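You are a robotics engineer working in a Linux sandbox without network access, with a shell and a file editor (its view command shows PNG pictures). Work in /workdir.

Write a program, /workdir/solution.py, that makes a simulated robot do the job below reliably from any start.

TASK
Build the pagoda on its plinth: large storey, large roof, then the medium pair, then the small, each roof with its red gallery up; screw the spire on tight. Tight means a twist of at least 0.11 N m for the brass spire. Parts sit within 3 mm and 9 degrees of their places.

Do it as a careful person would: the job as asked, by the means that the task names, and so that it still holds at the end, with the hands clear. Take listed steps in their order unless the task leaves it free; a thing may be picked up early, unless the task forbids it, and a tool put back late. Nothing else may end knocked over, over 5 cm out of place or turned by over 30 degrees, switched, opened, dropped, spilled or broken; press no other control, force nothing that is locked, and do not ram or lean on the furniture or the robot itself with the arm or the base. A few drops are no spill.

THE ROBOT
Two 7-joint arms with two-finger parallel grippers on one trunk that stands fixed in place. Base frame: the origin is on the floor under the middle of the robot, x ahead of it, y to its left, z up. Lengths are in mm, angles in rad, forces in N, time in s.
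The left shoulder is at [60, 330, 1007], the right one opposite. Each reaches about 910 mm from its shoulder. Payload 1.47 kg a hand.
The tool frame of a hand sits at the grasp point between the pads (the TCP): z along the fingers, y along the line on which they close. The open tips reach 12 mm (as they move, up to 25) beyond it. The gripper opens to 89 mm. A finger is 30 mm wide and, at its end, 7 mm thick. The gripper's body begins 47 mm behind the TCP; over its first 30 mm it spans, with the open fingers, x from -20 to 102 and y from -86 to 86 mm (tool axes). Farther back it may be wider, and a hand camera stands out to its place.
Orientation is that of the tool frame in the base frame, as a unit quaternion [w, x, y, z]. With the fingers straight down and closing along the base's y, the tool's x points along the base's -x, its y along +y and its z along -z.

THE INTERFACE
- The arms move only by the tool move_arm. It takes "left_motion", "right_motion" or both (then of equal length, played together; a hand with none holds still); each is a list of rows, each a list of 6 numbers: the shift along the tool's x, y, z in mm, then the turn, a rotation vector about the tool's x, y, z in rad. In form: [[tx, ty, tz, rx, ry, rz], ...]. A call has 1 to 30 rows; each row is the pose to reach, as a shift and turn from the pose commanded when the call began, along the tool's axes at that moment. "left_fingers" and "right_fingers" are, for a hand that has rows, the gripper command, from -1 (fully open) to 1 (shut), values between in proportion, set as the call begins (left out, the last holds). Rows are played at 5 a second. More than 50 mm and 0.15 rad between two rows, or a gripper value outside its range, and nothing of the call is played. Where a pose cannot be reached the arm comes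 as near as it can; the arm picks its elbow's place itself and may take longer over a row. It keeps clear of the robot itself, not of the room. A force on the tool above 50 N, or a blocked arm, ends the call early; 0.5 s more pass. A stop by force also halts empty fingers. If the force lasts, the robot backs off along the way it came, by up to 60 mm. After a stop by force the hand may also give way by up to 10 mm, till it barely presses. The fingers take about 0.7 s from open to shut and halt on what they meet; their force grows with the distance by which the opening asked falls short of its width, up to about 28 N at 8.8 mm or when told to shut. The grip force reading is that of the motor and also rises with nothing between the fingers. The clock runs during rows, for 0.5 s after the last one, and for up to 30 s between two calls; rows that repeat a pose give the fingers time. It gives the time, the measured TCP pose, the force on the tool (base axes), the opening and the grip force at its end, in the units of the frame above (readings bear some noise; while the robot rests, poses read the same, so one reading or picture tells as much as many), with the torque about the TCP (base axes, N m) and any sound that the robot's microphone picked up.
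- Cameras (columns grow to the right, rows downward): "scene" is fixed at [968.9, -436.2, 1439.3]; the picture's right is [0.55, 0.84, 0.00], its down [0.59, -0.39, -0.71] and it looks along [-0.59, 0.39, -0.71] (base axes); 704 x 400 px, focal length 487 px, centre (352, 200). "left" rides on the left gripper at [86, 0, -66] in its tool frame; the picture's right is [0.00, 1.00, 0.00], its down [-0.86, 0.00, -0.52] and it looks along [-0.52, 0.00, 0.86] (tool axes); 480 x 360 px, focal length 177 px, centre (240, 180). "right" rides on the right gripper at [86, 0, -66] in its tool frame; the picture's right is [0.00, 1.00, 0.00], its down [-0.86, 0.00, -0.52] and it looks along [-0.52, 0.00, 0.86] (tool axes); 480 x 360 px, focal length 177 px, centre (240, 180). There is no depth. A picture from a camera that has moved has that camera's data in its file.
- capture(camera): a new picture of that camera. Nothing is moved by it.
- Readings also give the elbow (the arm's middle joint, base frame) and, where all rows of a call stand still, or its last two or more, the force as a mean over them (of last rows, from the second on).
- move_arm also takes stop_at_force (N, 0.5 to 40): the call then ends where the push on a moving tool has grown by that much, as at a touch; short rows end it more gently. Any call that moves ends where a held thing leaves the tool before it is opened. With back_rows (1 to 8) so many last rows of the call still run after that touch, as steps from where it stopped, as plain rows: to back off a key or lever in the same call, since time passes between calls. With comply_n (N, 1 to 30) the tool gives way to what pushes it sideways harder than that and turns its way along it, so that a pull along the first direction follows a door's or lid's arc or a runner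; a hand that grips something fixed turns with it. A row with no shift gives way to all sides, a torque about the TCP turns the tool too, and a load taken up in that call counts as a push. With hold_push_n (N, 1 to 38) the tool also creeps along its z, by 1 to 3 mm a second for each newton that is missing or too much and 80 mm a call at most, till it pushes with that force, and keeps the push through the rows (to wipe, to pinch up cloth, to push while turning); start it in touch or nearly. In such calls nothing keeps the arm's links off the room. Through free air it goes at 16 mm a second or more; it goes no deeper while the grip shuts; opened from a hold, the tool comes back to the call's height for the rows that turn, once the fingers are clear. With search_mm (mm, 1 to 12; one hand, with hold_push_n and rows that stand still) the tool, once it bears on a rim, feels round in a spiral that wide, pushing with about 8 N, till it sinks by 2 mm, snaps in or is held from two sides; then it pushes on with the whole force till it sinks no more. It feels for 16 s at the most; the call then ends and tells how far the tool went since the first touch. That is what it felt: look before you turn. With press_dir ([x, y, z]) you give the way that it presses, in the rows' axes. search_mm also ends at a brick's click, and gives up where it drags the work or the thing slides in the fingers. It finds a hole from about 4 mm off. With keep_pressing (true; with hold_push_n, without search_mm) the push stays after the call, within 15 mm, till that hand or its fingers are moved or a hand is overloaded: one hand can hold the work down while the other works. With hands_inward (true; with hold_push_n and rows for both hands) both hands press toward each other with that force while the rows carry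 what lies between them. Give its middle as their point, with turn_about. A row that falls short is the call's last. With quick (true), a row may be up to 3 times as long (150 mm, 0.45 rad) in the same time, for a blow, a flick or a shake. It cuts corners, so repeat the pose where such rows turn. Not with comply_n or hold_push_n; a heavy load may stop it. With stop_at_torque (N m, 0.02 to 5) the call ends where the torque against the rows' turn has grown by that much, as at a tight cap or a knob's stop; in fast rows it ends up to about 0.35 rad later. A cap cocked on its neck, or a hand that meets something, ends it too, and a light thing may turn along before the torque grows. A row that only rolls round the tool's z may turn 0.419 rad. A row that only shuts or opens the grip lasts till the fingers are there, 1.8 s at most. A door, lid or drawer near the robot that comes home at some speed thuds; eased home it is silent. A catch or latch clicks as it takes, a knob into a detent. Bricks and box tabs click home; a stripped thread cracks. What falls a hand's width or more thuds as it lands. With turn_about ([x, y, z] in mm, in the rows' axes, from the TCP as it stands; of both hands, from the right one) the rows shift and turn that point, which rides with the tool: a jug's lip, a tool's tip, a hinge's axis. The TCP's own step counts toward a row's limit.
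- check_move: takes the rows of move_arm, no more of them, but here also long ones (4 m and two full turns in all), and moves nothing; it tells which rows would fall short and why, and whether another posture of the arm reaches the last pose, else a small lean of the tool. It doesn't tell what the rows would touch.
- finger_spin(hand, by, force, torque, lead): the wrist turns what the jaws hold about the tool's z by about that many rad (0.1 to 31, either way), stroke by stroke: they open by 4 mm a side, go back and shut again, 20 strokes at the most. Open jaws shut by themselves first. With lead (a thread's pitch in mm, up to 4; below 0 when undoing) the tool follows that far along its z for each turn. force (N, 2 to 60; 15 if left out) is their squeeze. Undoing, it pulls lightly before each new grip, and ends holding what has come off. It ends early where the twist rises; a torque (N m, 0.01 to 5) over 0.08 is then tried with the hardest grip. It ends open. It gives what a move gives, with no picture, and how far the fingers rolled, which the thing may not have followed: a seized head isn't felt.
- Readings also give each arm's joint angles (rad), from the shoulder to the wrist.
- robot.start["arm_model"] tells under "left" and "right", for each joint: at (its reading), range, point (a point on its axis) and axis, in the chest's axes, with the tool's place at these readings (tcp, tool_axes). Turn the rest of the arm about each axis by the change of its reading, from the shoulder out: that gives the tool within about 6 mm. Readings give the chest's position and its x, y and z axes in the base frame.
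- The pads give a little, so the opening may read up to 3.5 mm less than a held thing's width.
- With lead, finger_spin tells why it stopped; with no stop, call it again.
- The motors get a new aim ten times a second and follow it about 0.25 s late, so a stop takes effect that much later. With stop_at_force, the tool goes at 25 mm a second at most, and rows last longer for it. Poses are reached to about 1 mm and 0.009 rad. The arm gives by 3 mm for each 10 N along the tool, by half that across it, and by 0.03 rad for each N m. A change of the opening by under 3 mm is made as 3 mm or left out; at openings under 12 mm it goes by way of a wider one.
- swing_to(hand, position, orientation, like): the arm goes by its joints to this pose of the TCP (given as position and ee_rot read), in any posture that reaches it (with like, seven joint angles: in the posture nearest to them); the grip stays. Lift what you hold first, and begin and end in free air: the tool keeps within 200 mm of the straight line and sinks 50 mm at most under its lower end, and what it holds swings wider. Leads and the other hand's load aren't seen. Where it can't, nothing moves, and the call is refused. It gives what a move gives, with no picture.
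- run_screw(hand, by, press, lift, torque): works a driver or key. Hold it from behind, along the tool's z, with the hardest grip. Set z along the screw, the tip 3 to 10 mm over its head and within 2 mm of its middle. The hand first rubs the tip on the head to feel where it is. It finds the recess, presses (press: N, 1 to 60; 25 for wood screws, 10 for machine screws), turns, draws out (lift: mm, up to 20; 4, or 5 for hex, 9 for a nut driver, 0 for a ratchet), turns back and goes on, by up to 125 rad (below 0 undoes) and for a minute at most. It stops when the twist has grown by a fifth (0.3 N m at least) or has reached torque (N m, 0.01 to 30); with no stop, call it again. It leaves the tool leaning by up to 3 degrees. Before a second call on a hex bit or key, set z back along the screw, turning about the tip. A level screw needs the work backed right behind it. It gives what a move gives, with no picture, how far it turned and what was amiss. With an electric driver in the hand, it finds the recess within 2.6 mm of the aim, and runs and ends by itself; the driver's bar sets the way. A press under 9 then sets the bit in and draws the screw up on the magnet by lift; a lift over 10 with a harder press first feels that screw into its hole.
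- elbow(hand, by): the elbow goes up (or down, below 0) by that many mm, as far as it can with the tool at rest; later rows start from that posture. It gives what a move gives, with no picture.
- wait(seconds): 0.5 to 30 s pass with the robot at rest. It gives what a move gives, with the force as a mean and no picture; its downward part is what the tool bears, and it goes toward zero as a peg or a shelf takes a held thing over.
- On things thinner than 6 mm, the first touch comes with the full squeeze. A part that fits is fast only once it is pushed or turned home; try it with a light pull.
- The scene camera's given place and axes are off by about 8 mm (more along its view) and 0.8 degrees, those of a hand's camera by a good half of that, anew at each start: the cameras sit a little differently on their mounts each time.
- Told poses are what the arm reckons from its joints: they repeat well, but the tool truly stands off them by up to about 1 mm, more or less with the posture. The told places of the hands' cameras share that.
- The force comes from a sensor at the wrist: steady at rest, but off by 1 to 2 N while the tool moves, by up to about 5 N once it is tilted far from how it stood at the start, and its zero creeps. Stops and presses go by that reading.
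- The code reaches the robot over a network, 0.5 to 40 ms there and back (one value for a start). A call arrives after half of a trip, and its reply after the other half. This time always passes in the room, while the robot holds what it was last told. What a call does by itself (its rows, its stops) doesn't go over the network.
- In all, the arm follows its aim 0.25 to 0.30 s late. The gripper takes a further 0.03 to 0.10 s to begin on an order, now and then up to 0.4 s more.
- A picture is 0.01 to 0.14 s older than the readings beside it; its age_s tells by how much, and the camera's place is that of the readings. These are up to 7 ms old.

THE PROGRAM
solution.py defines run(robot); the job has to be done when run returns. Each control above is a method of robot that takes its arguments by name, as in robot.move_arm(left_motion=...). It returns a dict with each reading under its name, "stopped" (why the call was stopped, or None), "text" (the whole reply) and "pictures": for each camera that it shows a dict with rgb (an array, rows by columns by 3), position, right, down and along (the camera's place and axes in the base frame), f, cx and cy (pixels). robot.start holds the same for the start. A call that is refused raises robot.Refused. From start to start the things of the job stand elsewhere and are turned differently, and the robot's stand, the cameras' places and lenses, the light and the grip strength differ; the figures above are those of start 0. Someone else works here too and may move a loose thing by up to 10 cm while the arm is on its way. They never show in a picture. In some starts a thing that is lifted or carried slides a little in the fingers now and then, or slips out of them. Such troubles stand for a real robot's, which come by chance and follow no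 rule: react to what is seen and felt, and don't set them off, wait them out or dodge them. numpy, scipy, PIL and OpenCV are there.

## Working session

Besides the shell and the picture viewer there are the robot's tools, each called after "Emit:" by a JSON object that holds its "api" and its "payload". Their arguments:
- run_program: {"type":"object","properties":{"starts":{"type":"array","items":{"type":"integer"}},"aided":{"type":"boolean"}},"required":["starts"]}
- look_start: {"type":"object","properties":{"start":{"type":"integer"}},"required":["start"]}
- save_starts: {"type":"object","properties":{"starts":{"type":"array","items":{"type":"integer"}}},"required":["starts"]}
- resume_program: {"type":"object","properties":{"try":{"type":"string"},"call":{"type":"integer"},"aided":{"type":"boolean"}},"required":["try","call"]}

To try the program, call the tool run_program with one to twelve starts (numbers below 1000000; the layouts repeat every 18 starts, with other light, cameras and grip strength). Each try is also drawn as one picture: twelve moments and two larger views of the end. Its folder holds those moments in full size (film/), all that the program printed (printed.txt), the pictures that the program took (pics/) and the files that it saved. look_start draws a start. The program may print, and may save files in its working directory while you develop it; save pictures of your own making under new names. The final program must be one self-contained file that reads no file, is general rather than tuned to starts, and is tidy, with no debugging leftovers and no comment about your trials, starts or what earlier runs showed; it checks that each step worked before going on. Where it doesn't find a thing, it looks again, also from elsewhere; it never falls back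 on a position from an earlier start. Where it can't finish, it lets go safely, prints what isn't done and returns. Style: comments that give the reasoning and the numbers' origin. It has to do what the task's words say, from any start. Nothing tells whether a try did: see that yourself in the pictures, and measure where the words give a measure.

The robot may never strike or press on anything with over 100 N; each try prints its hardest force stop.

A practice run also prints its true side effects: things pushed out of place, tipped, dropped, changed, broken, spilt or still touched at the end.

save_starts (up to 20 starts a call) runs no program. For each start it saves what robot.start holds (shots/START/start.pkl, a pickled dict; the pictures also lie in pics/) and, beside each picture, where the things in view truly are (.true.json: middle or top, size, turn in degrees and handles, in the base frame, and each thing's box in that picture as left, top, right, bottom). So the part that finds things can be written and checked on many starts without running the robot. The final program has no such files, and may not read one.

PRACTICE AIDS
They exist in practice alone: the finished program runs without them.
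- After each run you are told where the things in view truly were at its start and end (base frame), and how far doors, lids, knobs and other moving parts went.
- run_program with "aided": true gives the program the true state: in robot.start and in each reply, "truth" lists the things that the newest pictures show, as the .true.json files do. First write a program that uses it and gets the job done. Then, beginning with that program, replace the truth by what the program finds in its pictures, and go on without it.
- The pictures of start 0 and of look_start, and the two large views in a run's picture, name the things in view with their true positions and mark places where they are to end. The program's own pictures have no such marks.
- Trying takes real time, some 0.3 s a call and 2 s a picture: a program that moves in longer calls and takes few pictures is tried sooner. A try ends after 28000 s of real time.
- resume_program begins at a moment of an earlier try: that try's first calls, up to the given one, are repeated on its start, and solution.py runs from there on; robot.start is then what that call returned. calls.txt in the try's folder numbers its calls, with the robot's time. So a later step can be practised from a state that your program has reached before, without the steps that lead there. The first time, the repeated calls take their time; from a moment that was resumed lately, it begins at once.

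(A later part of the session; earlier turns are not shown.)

```bash
cd /workdir && ls && ls src dev && wc -l src/*.py && cat build.sh
```

```text
__pycache__
build.sh
dev
pics
runs
shots
solution.py
src
start0
survey.py
dev:
cal8.pkl
data.py
dims.py
dims2.py
e1.py
e2.py
e3.py
e4.py
e5.py
e6.py
e8.py
e8lib.py
e9.py
ebase.py
explib.py
fallen
fallen_scores0.pkl
fallen_scores1.pkl
inj1.py
keep_fallen.py
mont.py
ortho.py
resume.py
show.py
src_015
src_018
src_020
src_021
sub.py
t.py
t1.py
t10.py
t11.py
t12.py
t13.py
t14.py
t15.py
t2.py
t3.py
t4.py
t5.py
t6.py
t7.py
t8.py
t9.py
vis0.py

src:
a_base.py
b_arm.py
c1_shapes.py
c2_vision.py
d_plan.py
e_grasps.py
f_bench.py
g_stack.py
h_screw.py
i_job.py
z_dbg.py
   74 src/a_base.py
  165 src/b_arm.py
  233 src/c1_shapes.py
  390 src/c2_vision.py
  180 src/d_plan.py
  151 src/e_grasps.py
  228 src/f_bench.py
  236 src/g_stack.py
  184 src/h_screw.py
   73 src/i_job.py
   80 src/z_dbg.py
 1994 total
#!/bin/sh
# ./build.sh -> debug build; ./build.sh final -> tidy build
cd /workdir
if [ "$1" = final ]; then cat src/[a-y]*.py | grep -v '#DBG' > solution.py; else cat src/*.py > solution.py; fi
python3 -m py_compile solution.py; wc -l solution.py
```

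```bash
cd /workdir && cat src/a_base.py src/b_arm.py
```

```text
"""Build the pagoda on its plinth and screw the spire on."""
import collections
import contextlib
import itertools
import math

import cv2
import numpy as np
from scipy.linalg import block_diag
from scipy.optimize import linear_sum_assignment
from scipy.spatial.transform import Rotation

TABLE_Z = 760.0
POST_TOP = 185.0
X, Y, Z = np.eye(3)
DEG = math.pi / 180
RANDOM = np.random.default_rng(0)


def frame(position=(0, 0, 0), rotvec=(0, 0, 0)):
    """A pose as a 4 x 4 matrix."""
    pose = np.eye(4)
    pose[:3, :3] = cv2.Rodrigues(np.asarray(rotvec, float))[0]
    pose[:3, 3] = position
    return pose


def turn(rotvec):
    return frame(rotvec=rotvec)


def shifted(pose, by):
    """The pose, moved along the base axes."""
    return frame(by) @ pose


def apply(pose, points):
    return np.asarray(points, float) @ pose[:3, :3].T + pose[:3, 3]


def between(a, b):
    """Shift and rotation vector that lead from pose a to pose b, in a's axes."""
    step = np.linalg.inv(a) @ b
    return np.r_[step[:3, 3], Rotation.from_matrix(step[:3, :3]).as_rotvec()]


def norm(v):
    return np.linalg.norm(v, axis=-1)


def tool(heading, tilt):
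    """Fingers down, then tilted to point along the heading; the camera trails."""
    return turn(heading * Z) @ turn((math.pi - tilt) * Y)


def tip_reach(opening):
    """How far the finger tips reach beyond the TCP: they swing on 55 mm links."""
    return math.sqrt(55 ** 2 - (opening / 2 - 8.7) ** 2) - 29.9


class Trouble(Exception):
    """A step did not work out."""


class NoWay(Trouble):
    """The planner has found no route."""


class Lost(Trouble):
    """A thing is not where it should be."""

    def __init__(self, thing):
        super().__init__(f"the {thing.name} is not where it should be")


FULL_OPENING = 88.7


class Arm:
    """One arm: its readings, its kinematics and its moves."""

    def __init__(self, robot, side, readings):
        self.robot, self.side, self.readings = robot, side, readings
        model = robot.start["arm_model"][side]
        self.zero, self.limits, self.points, self.axes = (
            np.array(model[key], float) for key in ("at", "range", "point", "axis"))
        self.axes /= norm(self.axes)[:, None]
        self.tcp = frame(model["tcp"], Rotation.from_matrix(
            np.transpose(model["tool_axes"])).as_rotvec())
        self.chest = frame(robot.start["chest position"])
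        self.shoulder = apply(self.chest, self.points[0])
        self.way_out = []  # poses that lead from the work back into free air

    def read(self, name):
        return np.array(self.readings[f"{self.side}_{name}"], float)

    @property
    def pose(self):
        rotation = Rotation.from_quat(np.roll(self.read("ee_rot"), -1))
        return frame(self.read("position"), rotation.as_rotvec())

    @property
    def joints(self):
        return self.read("joint angles")

    @property
    def opening(self):
        return float(self.read("width"))

    @property
    def load(self):
        """The force along the tool's axes, and the twist against a roll about its z."""
        axes = self.pose[:3, :3]
        return np.r_[self.read("contact_force") @ axes, -self.read("torque") @ axes[:, 2]]

    def call(self, control, **arguments):
        """Use one of the robot's controls; returns why it stopped early, or None."""
        try:
            reply = getattr(self.robot, control)(**arguments)
        except self.robot.Refused as refusal:
            raise Trouble(f"the robot refused a move ({refusal})") from refusal
        self.readings.update(reply)
        return reply["stopped"]

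    def forward(self, joints):
        """Tool poses, joint places and joint axes for many postures at once."""
        pose = np.tile(self.chest, (len(joints), 1, 1))
        places, axes = [], []
        for point, axis, angle in zip(self.points, self.axes, (joints - self.zero).T):
            places.append(pose[:, :3, :3] @ point + pose[:, :3, 3])
            axes.append(pose[:, :3, :3] @ axis)
            step = np.tile(np.eye(4), (len(joints), 1, 1))
            step[:, :3, :3] = Rotation.from_rotvec(angle[:, None] * axis).as_matrix()
            step[:, :3, 3] = point - step[:, :3, :3] @ point
            pose = pose @ step
        return pose @ self.tcp, np.stack(places, 1), np.stack(axes, 1)

    def step_toward(self, joints, goals):
        """The least joint motion toward the goals, which is how the arm plays rows."""
        pose, places, axes = self.forward(joints)
        twist = goals[:, :3, :3] @ pose[:, :3, :3].transpose(0, 2, 1)
        error = np.c_[(goals - pose)[:, :3, 3] / 1000,
                      Rotation.from_matrix(twist).as_rotvec()]
        lever = (pose[:, None, :3, 3] - places) / 1000
        columns = np.concatenate([np.cross(axes, lever), axes], 2)
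        gram = columns.transpose(0, 2, 1) @ columns + 1e-4 * np.eye(6)
        change = (columns @ np.linalg.solve(gram, error[..., None]))[..., 0]
        change /= np.maximum(1, np.abs(change).max(1, keepdims=True) / 0.5)
        return joints + change, norm(error)

    def postures(self, goals):
        """For each goal one elbow-up posture, from a random lean of the upper arm."""
        count = len(goals)
        sign = self.axes[0, 2]
        away = goals[:, :3, 3] - 200 * goals[:, :3, 2] - self.shoulder
        bearing = np.arctan2(away[:, 1], away[:, 0])
        joints = np.tile([0, 0, 0, 1.7, 0, 1.0, 0], (count, 1))
        joints[:, 1] = RANDOM.uniform(-1.0, 1.0, count)
        joints[:, 2] = RANDOM.uniform(-1.8, 1.8, count)
        joints[:, 0] = sign * bearing - joints[:, 2]
        pose, _, axes = self.forward(joints)
        joints[:, 6] = np.arctan2(
            (np.cross(pose[:, :3, 1], goals[:, :3, 1]) * axes[:, 6]).sum(1),
            (pose[:, :3, 1] * goals[:, :3, 1]).sum(1))
        for _ in range(14):
            joints, _ = self.step_toward(joints, goals)
        return (joints + math.pi) % (2 * math.pi) - math.pi

    def move(self, *goals, step=35.0, rest=0, opening=None, **options):
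        """Go straight from goal to goal, step mm a row; returns why it stopped early."""
        poses, last = [], self.pose
        for goal in goals:
            way = between(last, goal)
            rows = max(1, math.ceil(max(norm(way[:3]) / step, norm(way[3:]) / 0.12)))
            poses += [last @ frame(way[:3] * k / rows, way[3:] * k / rows)
                      for k in range(1, rows + 1)]
            last = goal
        poses += [last] * rest
        if opening is not None:
            options[self.side + "_fingers"] = float(np.clip(1 - 2 * opening / FULL_OPENING, -1, 1))
        for first in range(0, len(poses), 24):
            options[self.side + "_motion"] = [
                between(self.pose, pose).tolist() for pose in poses[first:first + 24]]
            stopped = self.call("move_arm", **options)
            if stopped:
                return stopped
        return None

    def go(self, *goals, **options):
        """A move that nothing should stop."""
        stopped = self.move(*goals, **options)
        if stopped:
            raise Trouble(f"a move was {stopped}")
        short = between(self.pose, goals[-1])
        if norm(short[:3]) > 6 or norm(short[3:]) > 0.06:  # six times the arm's usual error
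            raise Trouble("a pose is out of reach")

    def withdraw(self):
        if self.way_out:
            self.move(*self.way_out, step=15, rest=1)
        self.way_out = []

    def roll(self, angle, step, shift=(0, 0, 0), **options):
        """Turn about the tool's z, step rad a row, shifting along the tool's axes on the way."""
        count = max(1, math.ceil(abs(angle) / step))
        rows = np.linspace(0, [*shift, 0, 0, angle], count + 1)[1:].tolist()
        return self.call("move_arm", **{self.side + "_motion": rows}, **options)

    def set_fingers(self, opening):
        self.move(self.pose, opening=opening, rest=1)

    def swing(self, joints):
        pose = self.forward(joints[None])[0][0]
        quaternion = np.roll(Rotation.from_matrix(pose[:3, :3]).as_quat(), 1)
        return self.call("swing_to", hand=self.side, position=pose[:3, 3].tolist(),
                         orientation=quaternion.tolist(), like=joints.tolist())

    def spheres(self, joints, opening):
        """Centres and radii of balls that cover fingers, hand and arm, in this order."""
        pose, places, axes = self.forward(joints)
        pad, tip = opening / 2, tip_reach(opening)
        hand = [(x, side * (pad + 4), tip - back, 5 + back / 8)
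                for x in (-10, 0, 10) for side in (-1, 1) for back in (5, 20)]
        for side in (-1, 1):
            hand += [(0, side * (pad + 12), tip - 42, 17),
                     (0, side * (50 + pad / 2), -35 - pad * 0.7, 15), (0, side * 24, -76, 35)]
        hand += [(-44, 0, -99, 27), (93, 0, -78, 19)]
        hand += [(0, 0, z, 50) for z in (-120, -165, -210, -255)]
        hand = np.array(hand, float)
        centres = hand[:, :3] @ pose[:, :3, :3].transpose(0, 2, 1) + pose[:, None, :3, 3]
        elbow, wrist = places[:, 3], places[:, 5]
        back = axes[:, 4] * np.sign(((elbow - wrist) * axes[:, 4]).sum(1, keepdims=True))
        outward = axes[:, 5] * np.sign(self.shoulder[1])
        links = [(0, 0, 48), (0, 62, 44), (50, 62, 44), (100, 50, 44), (150, 20, 48),
                 (200, 0, 50), (250, 0, 52), (300, 0, 55)]
        arm = [wrist + along * back + aside * outward for along, aside, _ in links] + [elbow]
        radii = np.r_[hand[:, 3], [radius for *_, radius in links], 85]
        return np.concatenate([centres, np.stack(arm, 1)], 1), radii
```

```bash
cd /workdir && cat src/c1_shapes.py
```

```text
# ---- The things. Sizes in mm, measured in close pictures and between the fingers.

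RED, TILE, STONE, BRASS, WINDOW, WOOD = range(6)
HOLE = 10.3  # the post is 10 square
BEVEL = 0.4  # rounded edges make a block look this much narrower


def spaced(length, pitch, least=1):
    """Shares from 0 to 1 that divide a length evenly, ends left out."""
    count = max(least, round(length / pitch))
    return (np.arange(count)[:, None] + 0.5) / count


class Shape:
    """What a thing looks like: painted spots, points on its edges, and solids that hide."""

    def __init__(self):
        self.solids = []  # planes of convex bodies: normal, offset
        self.spots = np.zeros((0, 7))  # place, normal times area, paint
        self.edges = np.zeros((0, 13))  # place, tangent, both faces' normals, outline only

    def edge(self, a, b, normal, other, outline=False):
        length = norm(b - a)
        rest = np.r_[(b - a) / length, normal, other, outline]
        places = a + spaced(length, 3) * (b - a)
        self.edges = np.r_[self.edges, np.c_[places, np.tile(rest, (len(places), 1))]]

    def face(self, corners, normal, paint, pitch):
        a, b, c, d = corners
        for up in spaced(norm(c + d - a - b) / 2, pitch):
            left, right = a + up * (d - a), b + up * (c - b)
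            places = left + spaced(norm(right - left), pitch) * (right - left)
            rest = np.r_[normal * pitch * norm(right - left) / len(places), paint]
            self.spots = np.r_[self.spots, np.c_[places, np.tile(rest, (len(places), 1))]]

    def outline(self, corners, normal, paint=None):
        """A figure drawn on a face, and the paint inside it."""
        for a, b in zip(corners, np.roll(corners, -1, 0)):
            self.edge(a, b, normal, normal)
        places = self.spots[:, :3]
        inside = ((places > corners.min(0) - 0.1) & (places < corners.max(0) + 0.1)).all(1)
        if paint is not None:
            self.spots[inside, 6] = paint

    def block(self, low, high, paint, sides=4, rims=(0, 1)):
        """An upright frustum between two (width, height); with many sides it is round."""
        rings = polygon(*low, sides), polygon(*high, sides)
        normals = np.cross(np.roll(rings[0], -1, 0) - rings[0], rings[1] - rings[0])
        normals /= norm(normals)[:, None]
        self.solids.append(np.r_[np.c_[normals, (normals * rings[0]).sum(1)],
                                 [[0, 0, -1, -low[1]], [0, 0, 1, high[1]]]])
        pitch = 3 + low[0] / 20
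        for k, normal in enumerate(normals):
            (a, b), (d, c) = (ring[[k, (k + 1) % sides]] for ring in rings)
            self.edge(a, d, normal, normals[k - 1], sides > 4)
            if 0 in rims:
                self.edge(a, b, normal, -Z)
            if 1 in rims:
                self.edge(d, c, normal, Z)
            if paint != WOOD:
                self.face((a, b, c, d), normal, paint, pitch)
                self.face((a, b, a * Z, a * Z), -Z, paint, pitch)
                self.face((d, c, d * Z, d * Z), Z, paint, pitch)

    def add(self, other, height):
        """Put another shape on top, and forget what is then buried."""
        self.solids += [np.c_[planes[:, :3], planes[:, 3] + height * planes[:, 2]]
                        for planes in other.solids]
        self.spots = np.r_[self.spots, other.spots + height * np.eye(7)[2]]
        self.edges = np.r_[self.edges, other.edges + height * np.eye(13)[2]]
        outside = self.spots[:, :3] + 0.5 * self.spots[:, 3:6] / norm(self.spots[:, 3:6])[:, None]
        self.spots = self.spots[~hidden(outside, outside, self.solids)]
        self.edges = self.edges[~hidden(self.edges[:, :3], self.edges[:, :3], self.solids)]
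        return self


def polygon(width, height, sides):
    angles = (np.arange(sides) - 0.5) * 2 * math.pi / sides
    radius = width / 2 / math.cos(math.pi / sides)
    return np.c_[radius * np.cos(angles), radius * np.sin(angles), np.full(sides, height)]


def box(low, high):
    return np.c_[np.r_[np.eye(3), -np.eye(3)], np.r_[high, np.negative(low)]]


def hidden(points, eye, solids, grow=-0.2):
    """Which points have a solid between them and the eye?"""
    result = np.zeros(len(points), bool)
    for planes in solids:
        height = points @ planes[:, :3].T - planes[:, 3] - grow
        slope = (eye - points) @ planes[:, :3].T + 1e-9
        crossing = -height / slope
        enter = np.where(slope < 0, crossing, 0).max(1, initial=0)
        result |= enter < np.where(slope > 0, crossing, 1).min(1, initial=1)
    return result


def storey_shape(width, height, windows, window, pane):
    """A red block; on each side windows at these places, with frame and pane of these sizes."""
    shape = Shape()
    shape.block((width - BEVEL, BEVEL), (width - BEVEL, height), RED)
    shape.outline(polygon(HOLE, height, 4), Z)
    shape.outline(polygon(HOLE, 0, 4), -Z)
    for side in (turn(k * 90 * DEG * Z) for k in range(4)):
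        for middle, size in itertools.product(windows, (window, pane)):
            corners = polygon(1, 0, 4)[:, [2, 0, 1]] * (0, *size)
            corners += ((width - BEVEL) / 2, middle, height / 2)
            shape.outline(apply(side, corners), side[:3, 0], WINDOW)
    return shape


def roof_shape(width, gallery):
    shape = Shape()
    shape.block((width, 0), (width, 3), TILE)
    shape.block((width, 3), (gallery - 2, 12.2), TILE, rims=())
    shape.block((gallery - BEVEL, 12.2), (gallery - BEVEL / 2, 23), RED)
    shape.outline(polygon(HOLE, 23, 4), Z)
    shape.outline(polygon(HOLE, 0, 4), -Z)
    return Shape().add(shape, 0)


def plinth_shape():
    shape = Shape()
    shape.block((87.6, 0), (87.6, 12), STONE)
    shape.block((69.3, 12), (69.3, 22), STONE)
    shape.block((10, 22), (10, 162), WOOD, rims=())
    shape.block((10, 162), (6.6, 172), WOOD, rims=(1,))
    shape.block((6, 172), (6, 183), BRASS, 16, rims=())
    shape.block((6, 183), (3.5, POST_TOP), BRASS, 16, rims=(1,))
    return Shape().add(shape, 0)


def spire_shape():
    shape = Shape()
    shape.block((25.2, 0), (25.2, 14), BRASS, 20)
    shape.outline(polygon(6.6, 0, 12), -Z)
    for low, high in (((23, 14), (15, 21)), ((15, 21), (5, 24)), ((14.5, 26), (9, 55)),
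                      ((4, 61), (7.5, 65)), ((7.5, 65), (2, 71))):
        shape.block(low, high, BRASS, 12, rims=())
    return Shape().add(shape, 0)


class Estimate:
    """A pose and its uncertainty: shift and turn along the axes that it is given in."""

    def __init__(self, pose, doubt):
        self.set(pose, doubt)

    def set(self, pose, doubt):
        self.pose, self.covariance = pose, np.diag(np.square(doubt))


class Thing(Estimate):
    """A part. Its pose is in the base frame or, while it is held, in the holder's tool frame."""

    def __init__(self, name, shape, width, height, grip, paint, rests):
        super().__init__(None, np.ones(6))
        self.name, self.kind, self.shape, self.paint = name, name.split()[-1], shape, paint
        self.width, self.height, self.grip = width, height, grip
        self.holder = None
        self.on_post = False
        self.tumbled = False  # it may have fallen, and lie in any way
        # The ways it can lie on the table: tipped about its y, its bulk over the origin.
        self.rests = []
        bulk = np.average(shape.spots[:, :3], 0, norm(shape.spots[:, 3:6]))
        for tipped in (turn(angle * DEG * Y) @ frame(-bulk) for angle in rests):
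            lowest = apply(tipped, shape.edges[:, :3])[:, 2].min()
            self.rests.append(shifted(tipped, (TABLE_Z - lowest) * Z))

    def rest_near(self, pose):
        return min(self.rests, key=lambda rest: abs(rest[2, 2] - pose[2, 2]))

    def levelled(self, pose):
        """The pose, put exactly into the nearest of the ways in which the thing rests."""
        rest = self.rest_near(pose)
        twist = pose[:3, :3] @ rest[:3, :3].T
        level = turn(math.atan2(twist[1, 0], twist[0, 0]) * Z) @ rest
        level[:2, 3] = pose[:2, 3]
        return level

    def settle(self):
        """Level the pose, unless it is clearly propped up: pictures tell 1 mm and 2 degrees."""
        if self.kind == "spire" and self.pose[2, 2] < 0.7:  # it is round: let its y lie level
            self.pose = self.pose @ turn(math.atan2(-self.pose[2, 1], -self.pose[2, 0]) * Z)
        level = self.levelled(self.pose)
        off = between(level, self.pose)
        if norm(off[:3]) < 4 and norm(off[3:]) < 6 * DEG:
            self.pose = level

    def span(self, grasp):
        """How wide it is between the pads of a tool at this pose in its frame."""
        if abs(grasp[2, 1]) > 0.7:
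            return self.height
        return self.width if self.overturned else self.grip

    @property
    def overturned(self):
        """Whether it is a storey on its side or a roof on its gallery."""
        up = self.pose[2, 2]
        return {"storey": abs(up) < 0.7, "roof": up < 0}.get(self.kind, False)

    @property
    def middle(self):
        return apply(self.pose, self.height / 2 * Z)

    @property
    def bounds(self):
        return (self.pose @ frame(self.height / 2 * Z),
                np.array([self.width, self.width, self.height]) / 2)


def make_things():
    """The plinth, the six parts in their order, and the spire."""
    def storey(size, width, height, *windows):
        return Thing(size + " storey", storey_shape(width, height, *windows),
                     width, height, width, RED, (0, 90))

    def roof(size, width, gallery):
        leaning = 180 - math.atan2(21, (width - gallery) / 2) / DEG
        return Thing(size + " roof", roof_shape(width, gallery),
                     width, 23, gallery, RED, (0, 180, leaning))

    return [Thing("plinth", plinth_shape(), 88, 22, 0, STONE, (0,)),
            storey("large", 52, 32, (-15.6, 0, 15.6), (10.5, 21.3), (6.8, 12)),
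            roof("large", 92, 48),
            storey("medium", 44, 28, (-9.9, 9.9), (15.5, 18.8), (8.7, 10.5)),
            roof("medium", 80, 40),
            storey("small", 36, 25, (0,), (28.7, 16.4), (14.3, 9.4)),
            roof("small", 68, 28),
            Thing("spire", spire_shape(), 26, 70, 25.3, BRASS, (99, 0))]
```

```bash
cd /workdir && cat src/c2_vision.py
```

```text
# ---- Seeing

FLAT = np.array([1, 1, 0, 0, 0, 1])  # the ways in which a thing on the table can move


def ramp(values, zero, one):
    return np.clip((values - zero) / (one - zero), 0, 1)


def blur(image, pixels):
    return cv2.GaussianBlur(image, (0, 0), pixels)


def lookup(image, pixels, interpolation=cv2.INTER_LINEAR):
    """The image's values at a 2D array of pixel places; 0 outside it."""
    return cv2.remap(image, pixels.astype(np.float32), None, interpolation)


def edge_directions(rgb):
    """Cosine and sine of each edge's doubled angle: the same for both polarities, 0 in speckle."""
    smooth = blur(rgb, 0.6)
    dx, dy = (cv2.Sobel(smooth, -1, *order, scale=1 / 8) for order in ((1, 0), (0, 1)))
    power = (dx * dx + dy * dy).sum(2)
    grain = (2 + 0.06 * smooth.mean(2)) ** 2
    scale = (power + cv2.dilate(power, None)) / 2 + grain
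    return np.dstack([(dx * dx - dy * dy).sum(2) / scale, 2 * (dx * dy).sum(2) / scale])


def nudged(pose, twists):
    """Copies of a pose, each shifted and then turned about its own origin."""
    poses = np.tile(pose, (len(twists), 1, 1))
    poses[:, :3, :3] = Rotation.from_rotvec(twists[:, 3:]).as_matrix() @ pose[:3, :3]
    poses[:, :3, 3] += twists[:, :3]
    return poses


class View:
    """A picture, prepared for matching shapes. mount corrects the camera's told place."""

    def __init__(self, picture, mount, arm=None):
        self.rgb = picture["rgb"].astype(np.float32)
        self.mount, self.f = mount, picture["f"]
        self.centre = np.array([picture["cx"], picture["cy"]]) - 0.5
        self.told = frame(picture["position"], Rotation.from_matrix(np.transpose(
            [picture["right"], picture["down"], picture["along"]])).as_rotvec())
        self.hand, self.cover = np.eye(4), []
        if arm:
            pad, tip = arm.opening / 2, tip_reach(arm.opening)
            finger = [box((-15, pad, tip - 40), (15, pad + 8, tip)),
                      box((-17, pad + 2, -60), (17, pad + 16, tip - 17)),
                      box((-20, pad + 4, -90), (20, 90, tip - 33))]
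            self.hand = arm.pose
            self.cover = [box((-36, -70, -150), (36, 70, -45)), *finger,
                          *(planes * (1, -1, 1, 1) for planes in finger)]
        # Ratios of the channels don't change with the light's strength. Redness: red paint
        # 0.55, table -0.1, brass -0.6. Warmth: grey 0.2, floor 0.45, table 0.7, brass 1.3.
        red, green, blue = np.log(blur(self.rgb, 0.7) + 8).transpose(2, 0, 1)
        redness, warmth = red - 2 * green + blue, red - blue
        painted = ramp(redness, 0.03, 0.3) * ramp(warmth, 0.15, 0.35)
        grey = ramp(warmth, 0.6, 0.35) * (1 - painted)
        self.wood = (ramp(warmth, 0.3, 0.5) * ramp(warmth, 1.1, 0.9)
                     * ramp(redness, -0.24, -0.17) * (1 - painted) * ramp(green, 3.7, 4.0))
        brass = ramp(warmth - redness, 0.95, 1.35) * ramp(redness, -0.15, -0.3)
        glint = ramp(green, 5.0, 5.3) * cv2.morphologyEx(brass, cv2.MORPH_CLOSE, np.ones((7, 7)))
        self.paints = {RED: painted, TILE: grey * ramp(green, 5.3, 4.9), WINDOW: 1 - painted,
                       STONE: grey * ramp(blur(green, 2), 3.3, 3.8) * ramp(blur(green, 2), 5.45, 5.25),
                       BRASS: np.maximum(brass, glint)}
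        self.slopes = edge_directions(self.rgb)

    @property
    def pose(self):
        return self.told @ self.mount.pose

    def seen_from(self, thing):
        """The camera's pose in the frame that the thing's pose is given in."""
        return np.linalg.inv(self.hand) @ self.pose if thing.holder else self.pose

    def pixels(self, points):
        """Where points, given in the camera's axes, show."""
        return self.centre + self.f * points[..., :2] / np.maximum(points[..., 2:], 1)

    def values(self, image, points):
        """An image's values at a 2D array of points in the base frame."""
        return lookup(image, self.pixels(apply(np.linalg.inv(self.pose), points)))


class Sighting(Estimate):
    """A thing's shape, fitted to one picture."""

    def __init__(self, view, thing, pose, doubt, others=()):
        super().__init__(pose, doubt)
        self.view, self.thing, self.eye = view, thing, view.seen_from(thing)
        self.screens = [(view.hand, view.cover)] + [
            (view.hand @ other.pose if other.holder else other.pose, other.shape.solids)
            for other in others if other is not thing and other.pose is not None]
        self.quality = 0.0
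        self.select()

    @property
    def middle(self):
        return apply(self.pose, self.thing.height / 2 * Z)

    def select(self):
        """Keep the spots and edge points that can show at the present pose."""
        view, shape = self.view, self.thing.shape
        to_camera = np.linalg.inv(self.eye) @ self.pose
        eye = np.linalg.inv(to_camera)[:3, 3]

        def unhidden(rows):
            points = apply(to_camera, rows[:, :3])
            keep = (np.abs(view.pixels(points) - view.centre) < view.centre - 4).all(1)
            keep &= ~hidden(rows[:, :3], eye, shape.solids)
            for pose, solids in self.screens:
                local = np.linalg.inv(pose) @ view.pose
                keep &= ~hidden(apply(local, points), local[:3, 3], solids, 0.5)
            return rows[keep]

        edges, spots = shape.edges, shape.spots
        one, two = (((eye - edges[:, :3]) * edges[:, k:k + 3]).sum(1) > 0 for k in (6, 9))
        edges = edges[np.where(edges[:, 12], one ^ two, one | two)]
        self.edges = unhidden(edges)
        self.showing = len(self.edges) / max(1, len(edges))
        rays = eye - spots[:, :3]
        spots = np.c_[spots, (rays * spots[:, 3:6]).sum(1) / norm(rays) ** 3]
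        spots = spots[spots[:, 7] > 0]
        self.spots = unhidden(spots[RANDOM.permutation(len(spots))[:800]])[:250]
        return len(self.edges) > 15 and len(self.spots) > 15

    def project(self, poses, edges):
        """Pixels of edge points, and the edges' directions there, for many poses."""
        to_camera = np.linalg.inv(self.eye) @ poses
        axes = to_camera[:, :3, :3].transpose(0, 2, 1)
        points = edges[:, :3] @ axes + to_camera[:, None, :3, 3]
        pixels = self.view.pixels(points)
        along = self.view.pixels(points + 0.1 * edges[:, 3:6] @ axes) - pixels
        return pixels, along / (norm(along)[..., None] + 1e-9)

    def paint_match(self, poses):
        """The share of the thing's picture that has the right paint, less the rest."""
        to_camera = np.linalg.inv(self.eye) @ poses
        pixels = self.view.pixels(self.spots[:, :3] @ to_camera[:, :3, :3].transpose(0, 2, 1)
                                  + to_camera[:, None, :3, 3])
        total = weights = 0
        for paint in np.unique(self.spots[:, 6]):
            mine = self.spots[:, 6] == paint
            areas = self.spots[mine, 7] / math.sqrt(self.spots[mine, 7].sum())
            total = total + lookup(self.view.paints[int(paint)], pixels[:, mine]) @ areas
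            weights += areas.sum()
        return total / weights

    def match(self, poses):
        pixels, along = self.project(poses, self.edges[::1 + len(self.edges) // 250])
        slopes = lookup(self.view.slopes, pixels)
        u, v = along[..., 0], along[..., 1]
        agree = slopes[..., 0] * (v * v - u * u) - slopes[..., 1] * 2 * u * v
        return agree.mean(1) + 1.5 * self.paint_match(poses)

    def evidence(self):
        """How far the match beats chance, which scores 1, times the size in the picture."""
        (pixels,), _ = self.project(self.pose[None], self.edges)
        return (self.match(self.pose[None])[0] - 1) * norm(pixels.std(0))

    def search(self, spread, rounds=6, count=150, peers=()):
        """Random search that narrows down on the best tenth of each round; returns the score.

        Peers are sightings in other pictures, which the same pose has to suit as well.
        """
        covariance = np.diag(np.square(spread))
        for _ in range(rounds):
            showing = [one for one in (self, *peers) if one.select()]
            if not showing:
                return -1
            twists = RANDOM.multivariate_normal(np.zeros(6), covariance, count)
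            twists[0] = 0
            poses = nudged(self.pose, twists)
            scores = sum(one.match(poses) for one in showing)
            best = np.argsort(-scores)[:count // 10]
            away = twists[best] - twists[best[0]]
            covariance = 0.1 * covariance + 0.6 * away.T @ away / len(away)
            for one in (self, *peers):
                one.pose = poses[best[0]]
        return scores.max()

    def trace(self, reach):
        """Across each edge point, find the nearest clear step in colour, to a part of a pixel."""
        (pixels,), (along,) = self.project(self.pose[None], self.edges)
        across = along[:, ::-1] * (1, -1)
        offsets = np.arange(-reach - 1, reach + 1.1, 0.25)
        line = pixels[:, None] + offsets[:, None] * across[:, None]
        colours = sum(lookup(self.view.rgb, line + k * along[:, None], cv2.INTER_CUBIC)
                      for k in (-1, 0, 1)) / 3
        steps = norm(colours[:, 6:] - colours[:, :-6])
        steps /= 5 + 0.1 * colours.mean((1, 2))[:, None]  # 1 is about the grain
        before, at, after, offsets = steps[:, :-2], steps[:, 1:-1], steps[:, 2:], offsets[4:-4]
        peaks = np.where((at > before) & (at >= after) & (at > 1), np.sqrt(at), 0)
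        best = np.arange(len(at)), (peaks * np.exp(-(offsets / reach) ** 2)).argmax(1)
        bend = np.minimum(before[best] - 2 * at[best] + after[best], -1e-6)
        offset = offsets[best[1]] + 0.125 * (before[best] - after[best]) / bend
        found = peaks[best] > 0
        self.points, self.across = self.edges[found, :3], across[found]
        self.pixels = (pixels + offset[:, None] * across)[found]
        self.weights = ramp(at[best][found], 0.5, 3)
        return np.mean(found * np.exp(-(np.minimum(np.abs(offset), 9) / 0.7) ** 2))

    def misses(self, pose):
        """How far the traced edges lie off, and how that changes with the pose and the mount."""
        view = self.view
        eye = view.seen_from(self.thing)
        arms = self.points @ pose[:3, :3].T
        points = (arms + pose[:3, 3] - eye[:3, 3]) @ eye[:3, :3]
        misses = ((view.pixels(points) - self.pixels) * self.across).sum(1)
        depth = np.maximum(points[:, 2:], 1)
        pull = view.f / depth * np.c_[self.across, -(self.across * points[:, :2] / depth).sum(1)]
        on_thing = pull @ eye[:3, :3].T
        return (misses, np.c_[on_thing, np.cross(arms, on_thing)],
                -np.c_[pull, np.cross(points, pull)])

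    def lies_at(self, pose):
        """One picture tells a place to 4 mm across the line of sight, to 14 along it."""
        ray, off = (pose - self.eye)[:3, 3], (self.pose - pose)[:3, 3]
        return norm(np.cross(ray, off)) < 4 * norm(ray) and norm(off) < 14

    def miss(self, pose):
        return np.median(np.abs(self.misses(pose)[0]))

    def refine(self):
        """Settle the pose on the traced edges and judge the fit, from 0 to 1."""
        covariance = self.covariance
        for reach in (2.5, 1.5):
            if not self.select():
                return self
            self.trace(reach)
            adjust([(self, self)], soft=reach / 3)
            self.covariance = covariance
        self.support, self.colour = self.trace(1.5), self.paint_match(self.pose[None])[0]
        self.quality = self.support * self.colour
        return self


def adjust(pairs, mounts=(), soft=0.5):
    """Robust least squares: move the estimates of (sighting, estimate) pairs, and the mounts.

    Neighbouring edge points err alike, so a sighting counts as 30 points good to 0.3 pixels.
    """
    estimates = list(dict.fromkeys([estimate for _, estimate in pairs] + list(mounts)))
    slots = {estimate: slice(6 * k, 6 * k + 6) for k, estimate in enumerate(estimates)}
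    prior = np.linalg.inv(block_diag(*(estimate.covariance for estimate in estimates)))
    moved = np.zeros(len(prior))
    for width in soft * np.array([8, 4, 2, 1, 1, 1] if len(pairs) > 1 else [2, 1, 1]):
        normal, slope = prior.copy(), prior @ moved
        for sighting, estimate in pairs:
            misses, by_pose, by_mount = sighting.misses(estimate.pose)
            rows = np.zeros((len(misses), len(prior)))
            rows[:, slots[estimate]] = by_pose
            if sighting.view.mount in slots:
                rows[:, slots[sighting.view.mount]] = by_mount
            weights = sighting.weights / (1 + (misses / width) ** 2)
            weights *= 30 / max(30, len(misses)) / 0.3 ** 2
            normal += rows.T * weights @ rows
            slope += rows.T * weights @ misses
        step = -np.linalg.solve(normal, slope)
        moved += step
        for estimate, slot in slots.items():
            estimate.pose = nudged(estimate.pose, step[None, slot])[0]
    covariance = np.linalg.inv(normal)
    for estimate, slot in slots.items():
        estimate.covariance = covariance[slot, slot]


def sight(view, thing, others, spread=None):
    """Fit the thing near the pose where it is believed to be; if that is poor, farther out."""
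    doubt = np.sqrt(np.diag(thing.covariance))
    spread = doubt if spread is None else np.array(spread)
    sightings = []
    for scale in (0.5, 1, 1, 2, 2):
        sighting = Sighting(view, thing, thing.pose, np.maximum(doubt, spread), others)
        sighting.search(scale * spread)
        sightings.append(sighting.refine())
        if len(sightings) > 1 and max(one.quality for one in sightings) > 0.6:
            break
    return max(sightings, key=lambda one: one.quality)


def table_grid(region, height):
    """Points 3 mm apart between the region's two corners, at a height over the table."""
    x, y = np.meshgrid(*(np.arange(low, high, 3.0) for low, high in np.transpose(region)))
    return np.dstack([x, y, np.full_like(x, TABLE_Z + height)])


def align(view, others):
    """Shift a camera's mount till it shows the red faces where the other views do."""
    grid = table_grid([(150, -500), (850, 550)], 25)
    own, *rest = (blur(one.values(one.paints[RED], grid), 2) for one in (view, *others))
    overlap = cv2.matchTemplate(sum(rest), own[20:-20, 20:-20], cv2.TM_CCORR)
    shift = 3.0 * (np.array(cv2.minMaxLoc(overlap)[3]) - 20)
    view.mount.pose = shifted(view.mount.pose, np.r_[shift, 0] @ view.told[:3, :3])


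def find_corner(views):
    """The table's front right corner: two long edges begin there in all views, and so does wood."""
    def mean(image, x, y):
        """The mean over so many cells ahead of each cell or, below 0, behind it."""
        return cv2.blur(image, (abs(x), abs(y)), anchor=(max(0, -x - 1), max(0, -y - 1)),
                        borderType=cv2.BORDER_CONSTANT)

    grid, onsets = table_grid([(150, -600), (900, 400)], 0), []
    for view in views:
        inside = cv2.erode(view.values(np.ones_like(view.wood), grid), np.ones((7, 7)))
        along_y = edge_directions(view.values(view.rgb, grid))[..., 0] * inside
        front = cv2.dilate(cv2.blur(along_y, (1, 9)), np.ones((1, 5)))  # views differ by 2 cells
        side = cv2.dilate(cv2.blur(-along_y, (9, 1)), np.ones((5, 1)))
        wood = view.values(view.wood + view.paints[RED], grid)
        onsets.append([mean(front, 1, 100) - mean(front, 1, -100),
                       mean(side, 80, 1) - mean(side, -80, 1),
                       2 * mean(wood, 30, 30) - mean(wood, -30, 30) - mean(wood, 30, -30)])
    score = blur(np.cbrt(np.sum(onsets, 0).clip(0).prod(0)), 1.5)
    find_corner.score = score  #DBG
    return grid.reshape(-1, 3)[score.argmax(), :2]


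def blobs(view, paint, height, region):
    """Middles of the patches of a paint that lie within a region of the table."""
    grid = table_grid(region, height)
    plan = view.values(view.paints[paint], grid)
    size = {RED: 3, BRASS: 3}.get(paint, 8)
    patch = blur(plan, size) - 0.7 * blur(plan, 2 * size)
    peaks = (patch == cv2.dilate(patch, np.ones((2 * size + 5,) * 2))) & (patch > 0.08)
    return grid[peaks][np.argsort(-patch[peaks])][:14] * (1, 1, 0)


def candidates(view, thing, region, screens):
    """Fit the thing to every patch that it may be."""
    found = []
    for rest in thing.rests[:None if thing.tumbled else 1]:
        paint = TILE if thing.paint == RED and rest[2, 2] < -0.5 else thing.paint
        square = thing.paint != BRASS and abs(rest[2, 2]) > 0.99
        height = max(22, thing.height - 10) if paint == RED else 12
        for place in blobs(view, paint, height, region):
            best, score = None, 0.9
            for yaw in np.arange(0, 90 if square else 360, 45) * DEG:
                sighting = Sighting(view, thing, frame(place, yaw * Z) @ rest,
                                    (5, 5, 1, 0.01, 0.01, 0.2), screens)
                value = sighting.search(FLAT * (7, 7, 0, 0, 0, 0.25), 2, 100)
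                if value > score:
                    best, score = sighting, value
            if best:
                best.search(FLAT * (3, 3, 0, 0, 0, 0.12), 3, 100)
                found.append(best.refine())
    return [sighting for sighting in found if sighting.showing > 0.6 and sighting.quality > 0.2]


def assign(fits, things, least):
    """Give each thing its best fit, if its fits' squared qualities add up to the least.

    Fits at the same place add up over the views, and each place goes to one thing only.
    """
    places, votes, best = [], {}, {}
    for fit in fits:
        middle = fit.middle[:2]
        if not places or norm(places - middle).min() > 35:  # no two middles lie that close
            places.append(middle)
        key = things.index(fit.thing), norm(places - middle).argmin()
        seen = votes.setdefault(key, {})
        seen[fit.view] = max(seen.get(fit.view, 0), fit.quality)
        best[key] = max(best.get(key, fit), fit,  # a hand's camera is nearer
                        key=lambda one: one.quality + 0.3 * bool(one.view.cover))
    table = np.zeros((len(things), len(places)))
    for key, seen in votes.items():
        table[key] = sum(quality ** 2 for quality in seen.values())
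    assign.table = table  #DBG
    return {things[key[0]]: best[key] for key in zip(*linear_sum_assignment(-table))
            if table[key] > least}


def locate(views, fits, others):
    """The pose that suits all views, for a thing that may have landed on something else.

    Each fit takes it to lie on the table, so it may truly be up to 30 mm up the line of sight.
    """
    spread, results = (6, 6, 6, 0.15, 0.15, 0.15), []
    for fit, rise in itertools.product(fits, (4, 22)):
        ray = fit.eye[:3, 3] - fit.middle
        pose = shifted(fit.pose, ray * rise / ray[2])
        first, *rest = (Sighting(view, fit.thing, pose, spread, others) for view in views)
        first.search(spread, 4, peers=rest)
        first.search(np.divide(spread, 3), 4, peers=rest)
        results.append((sum(one.evidence() for one in (first, *rest) if one.select()), first.pose))
    locate.results = results  #DBG
    return max(results, key=lambda result: result[0])[1]
```

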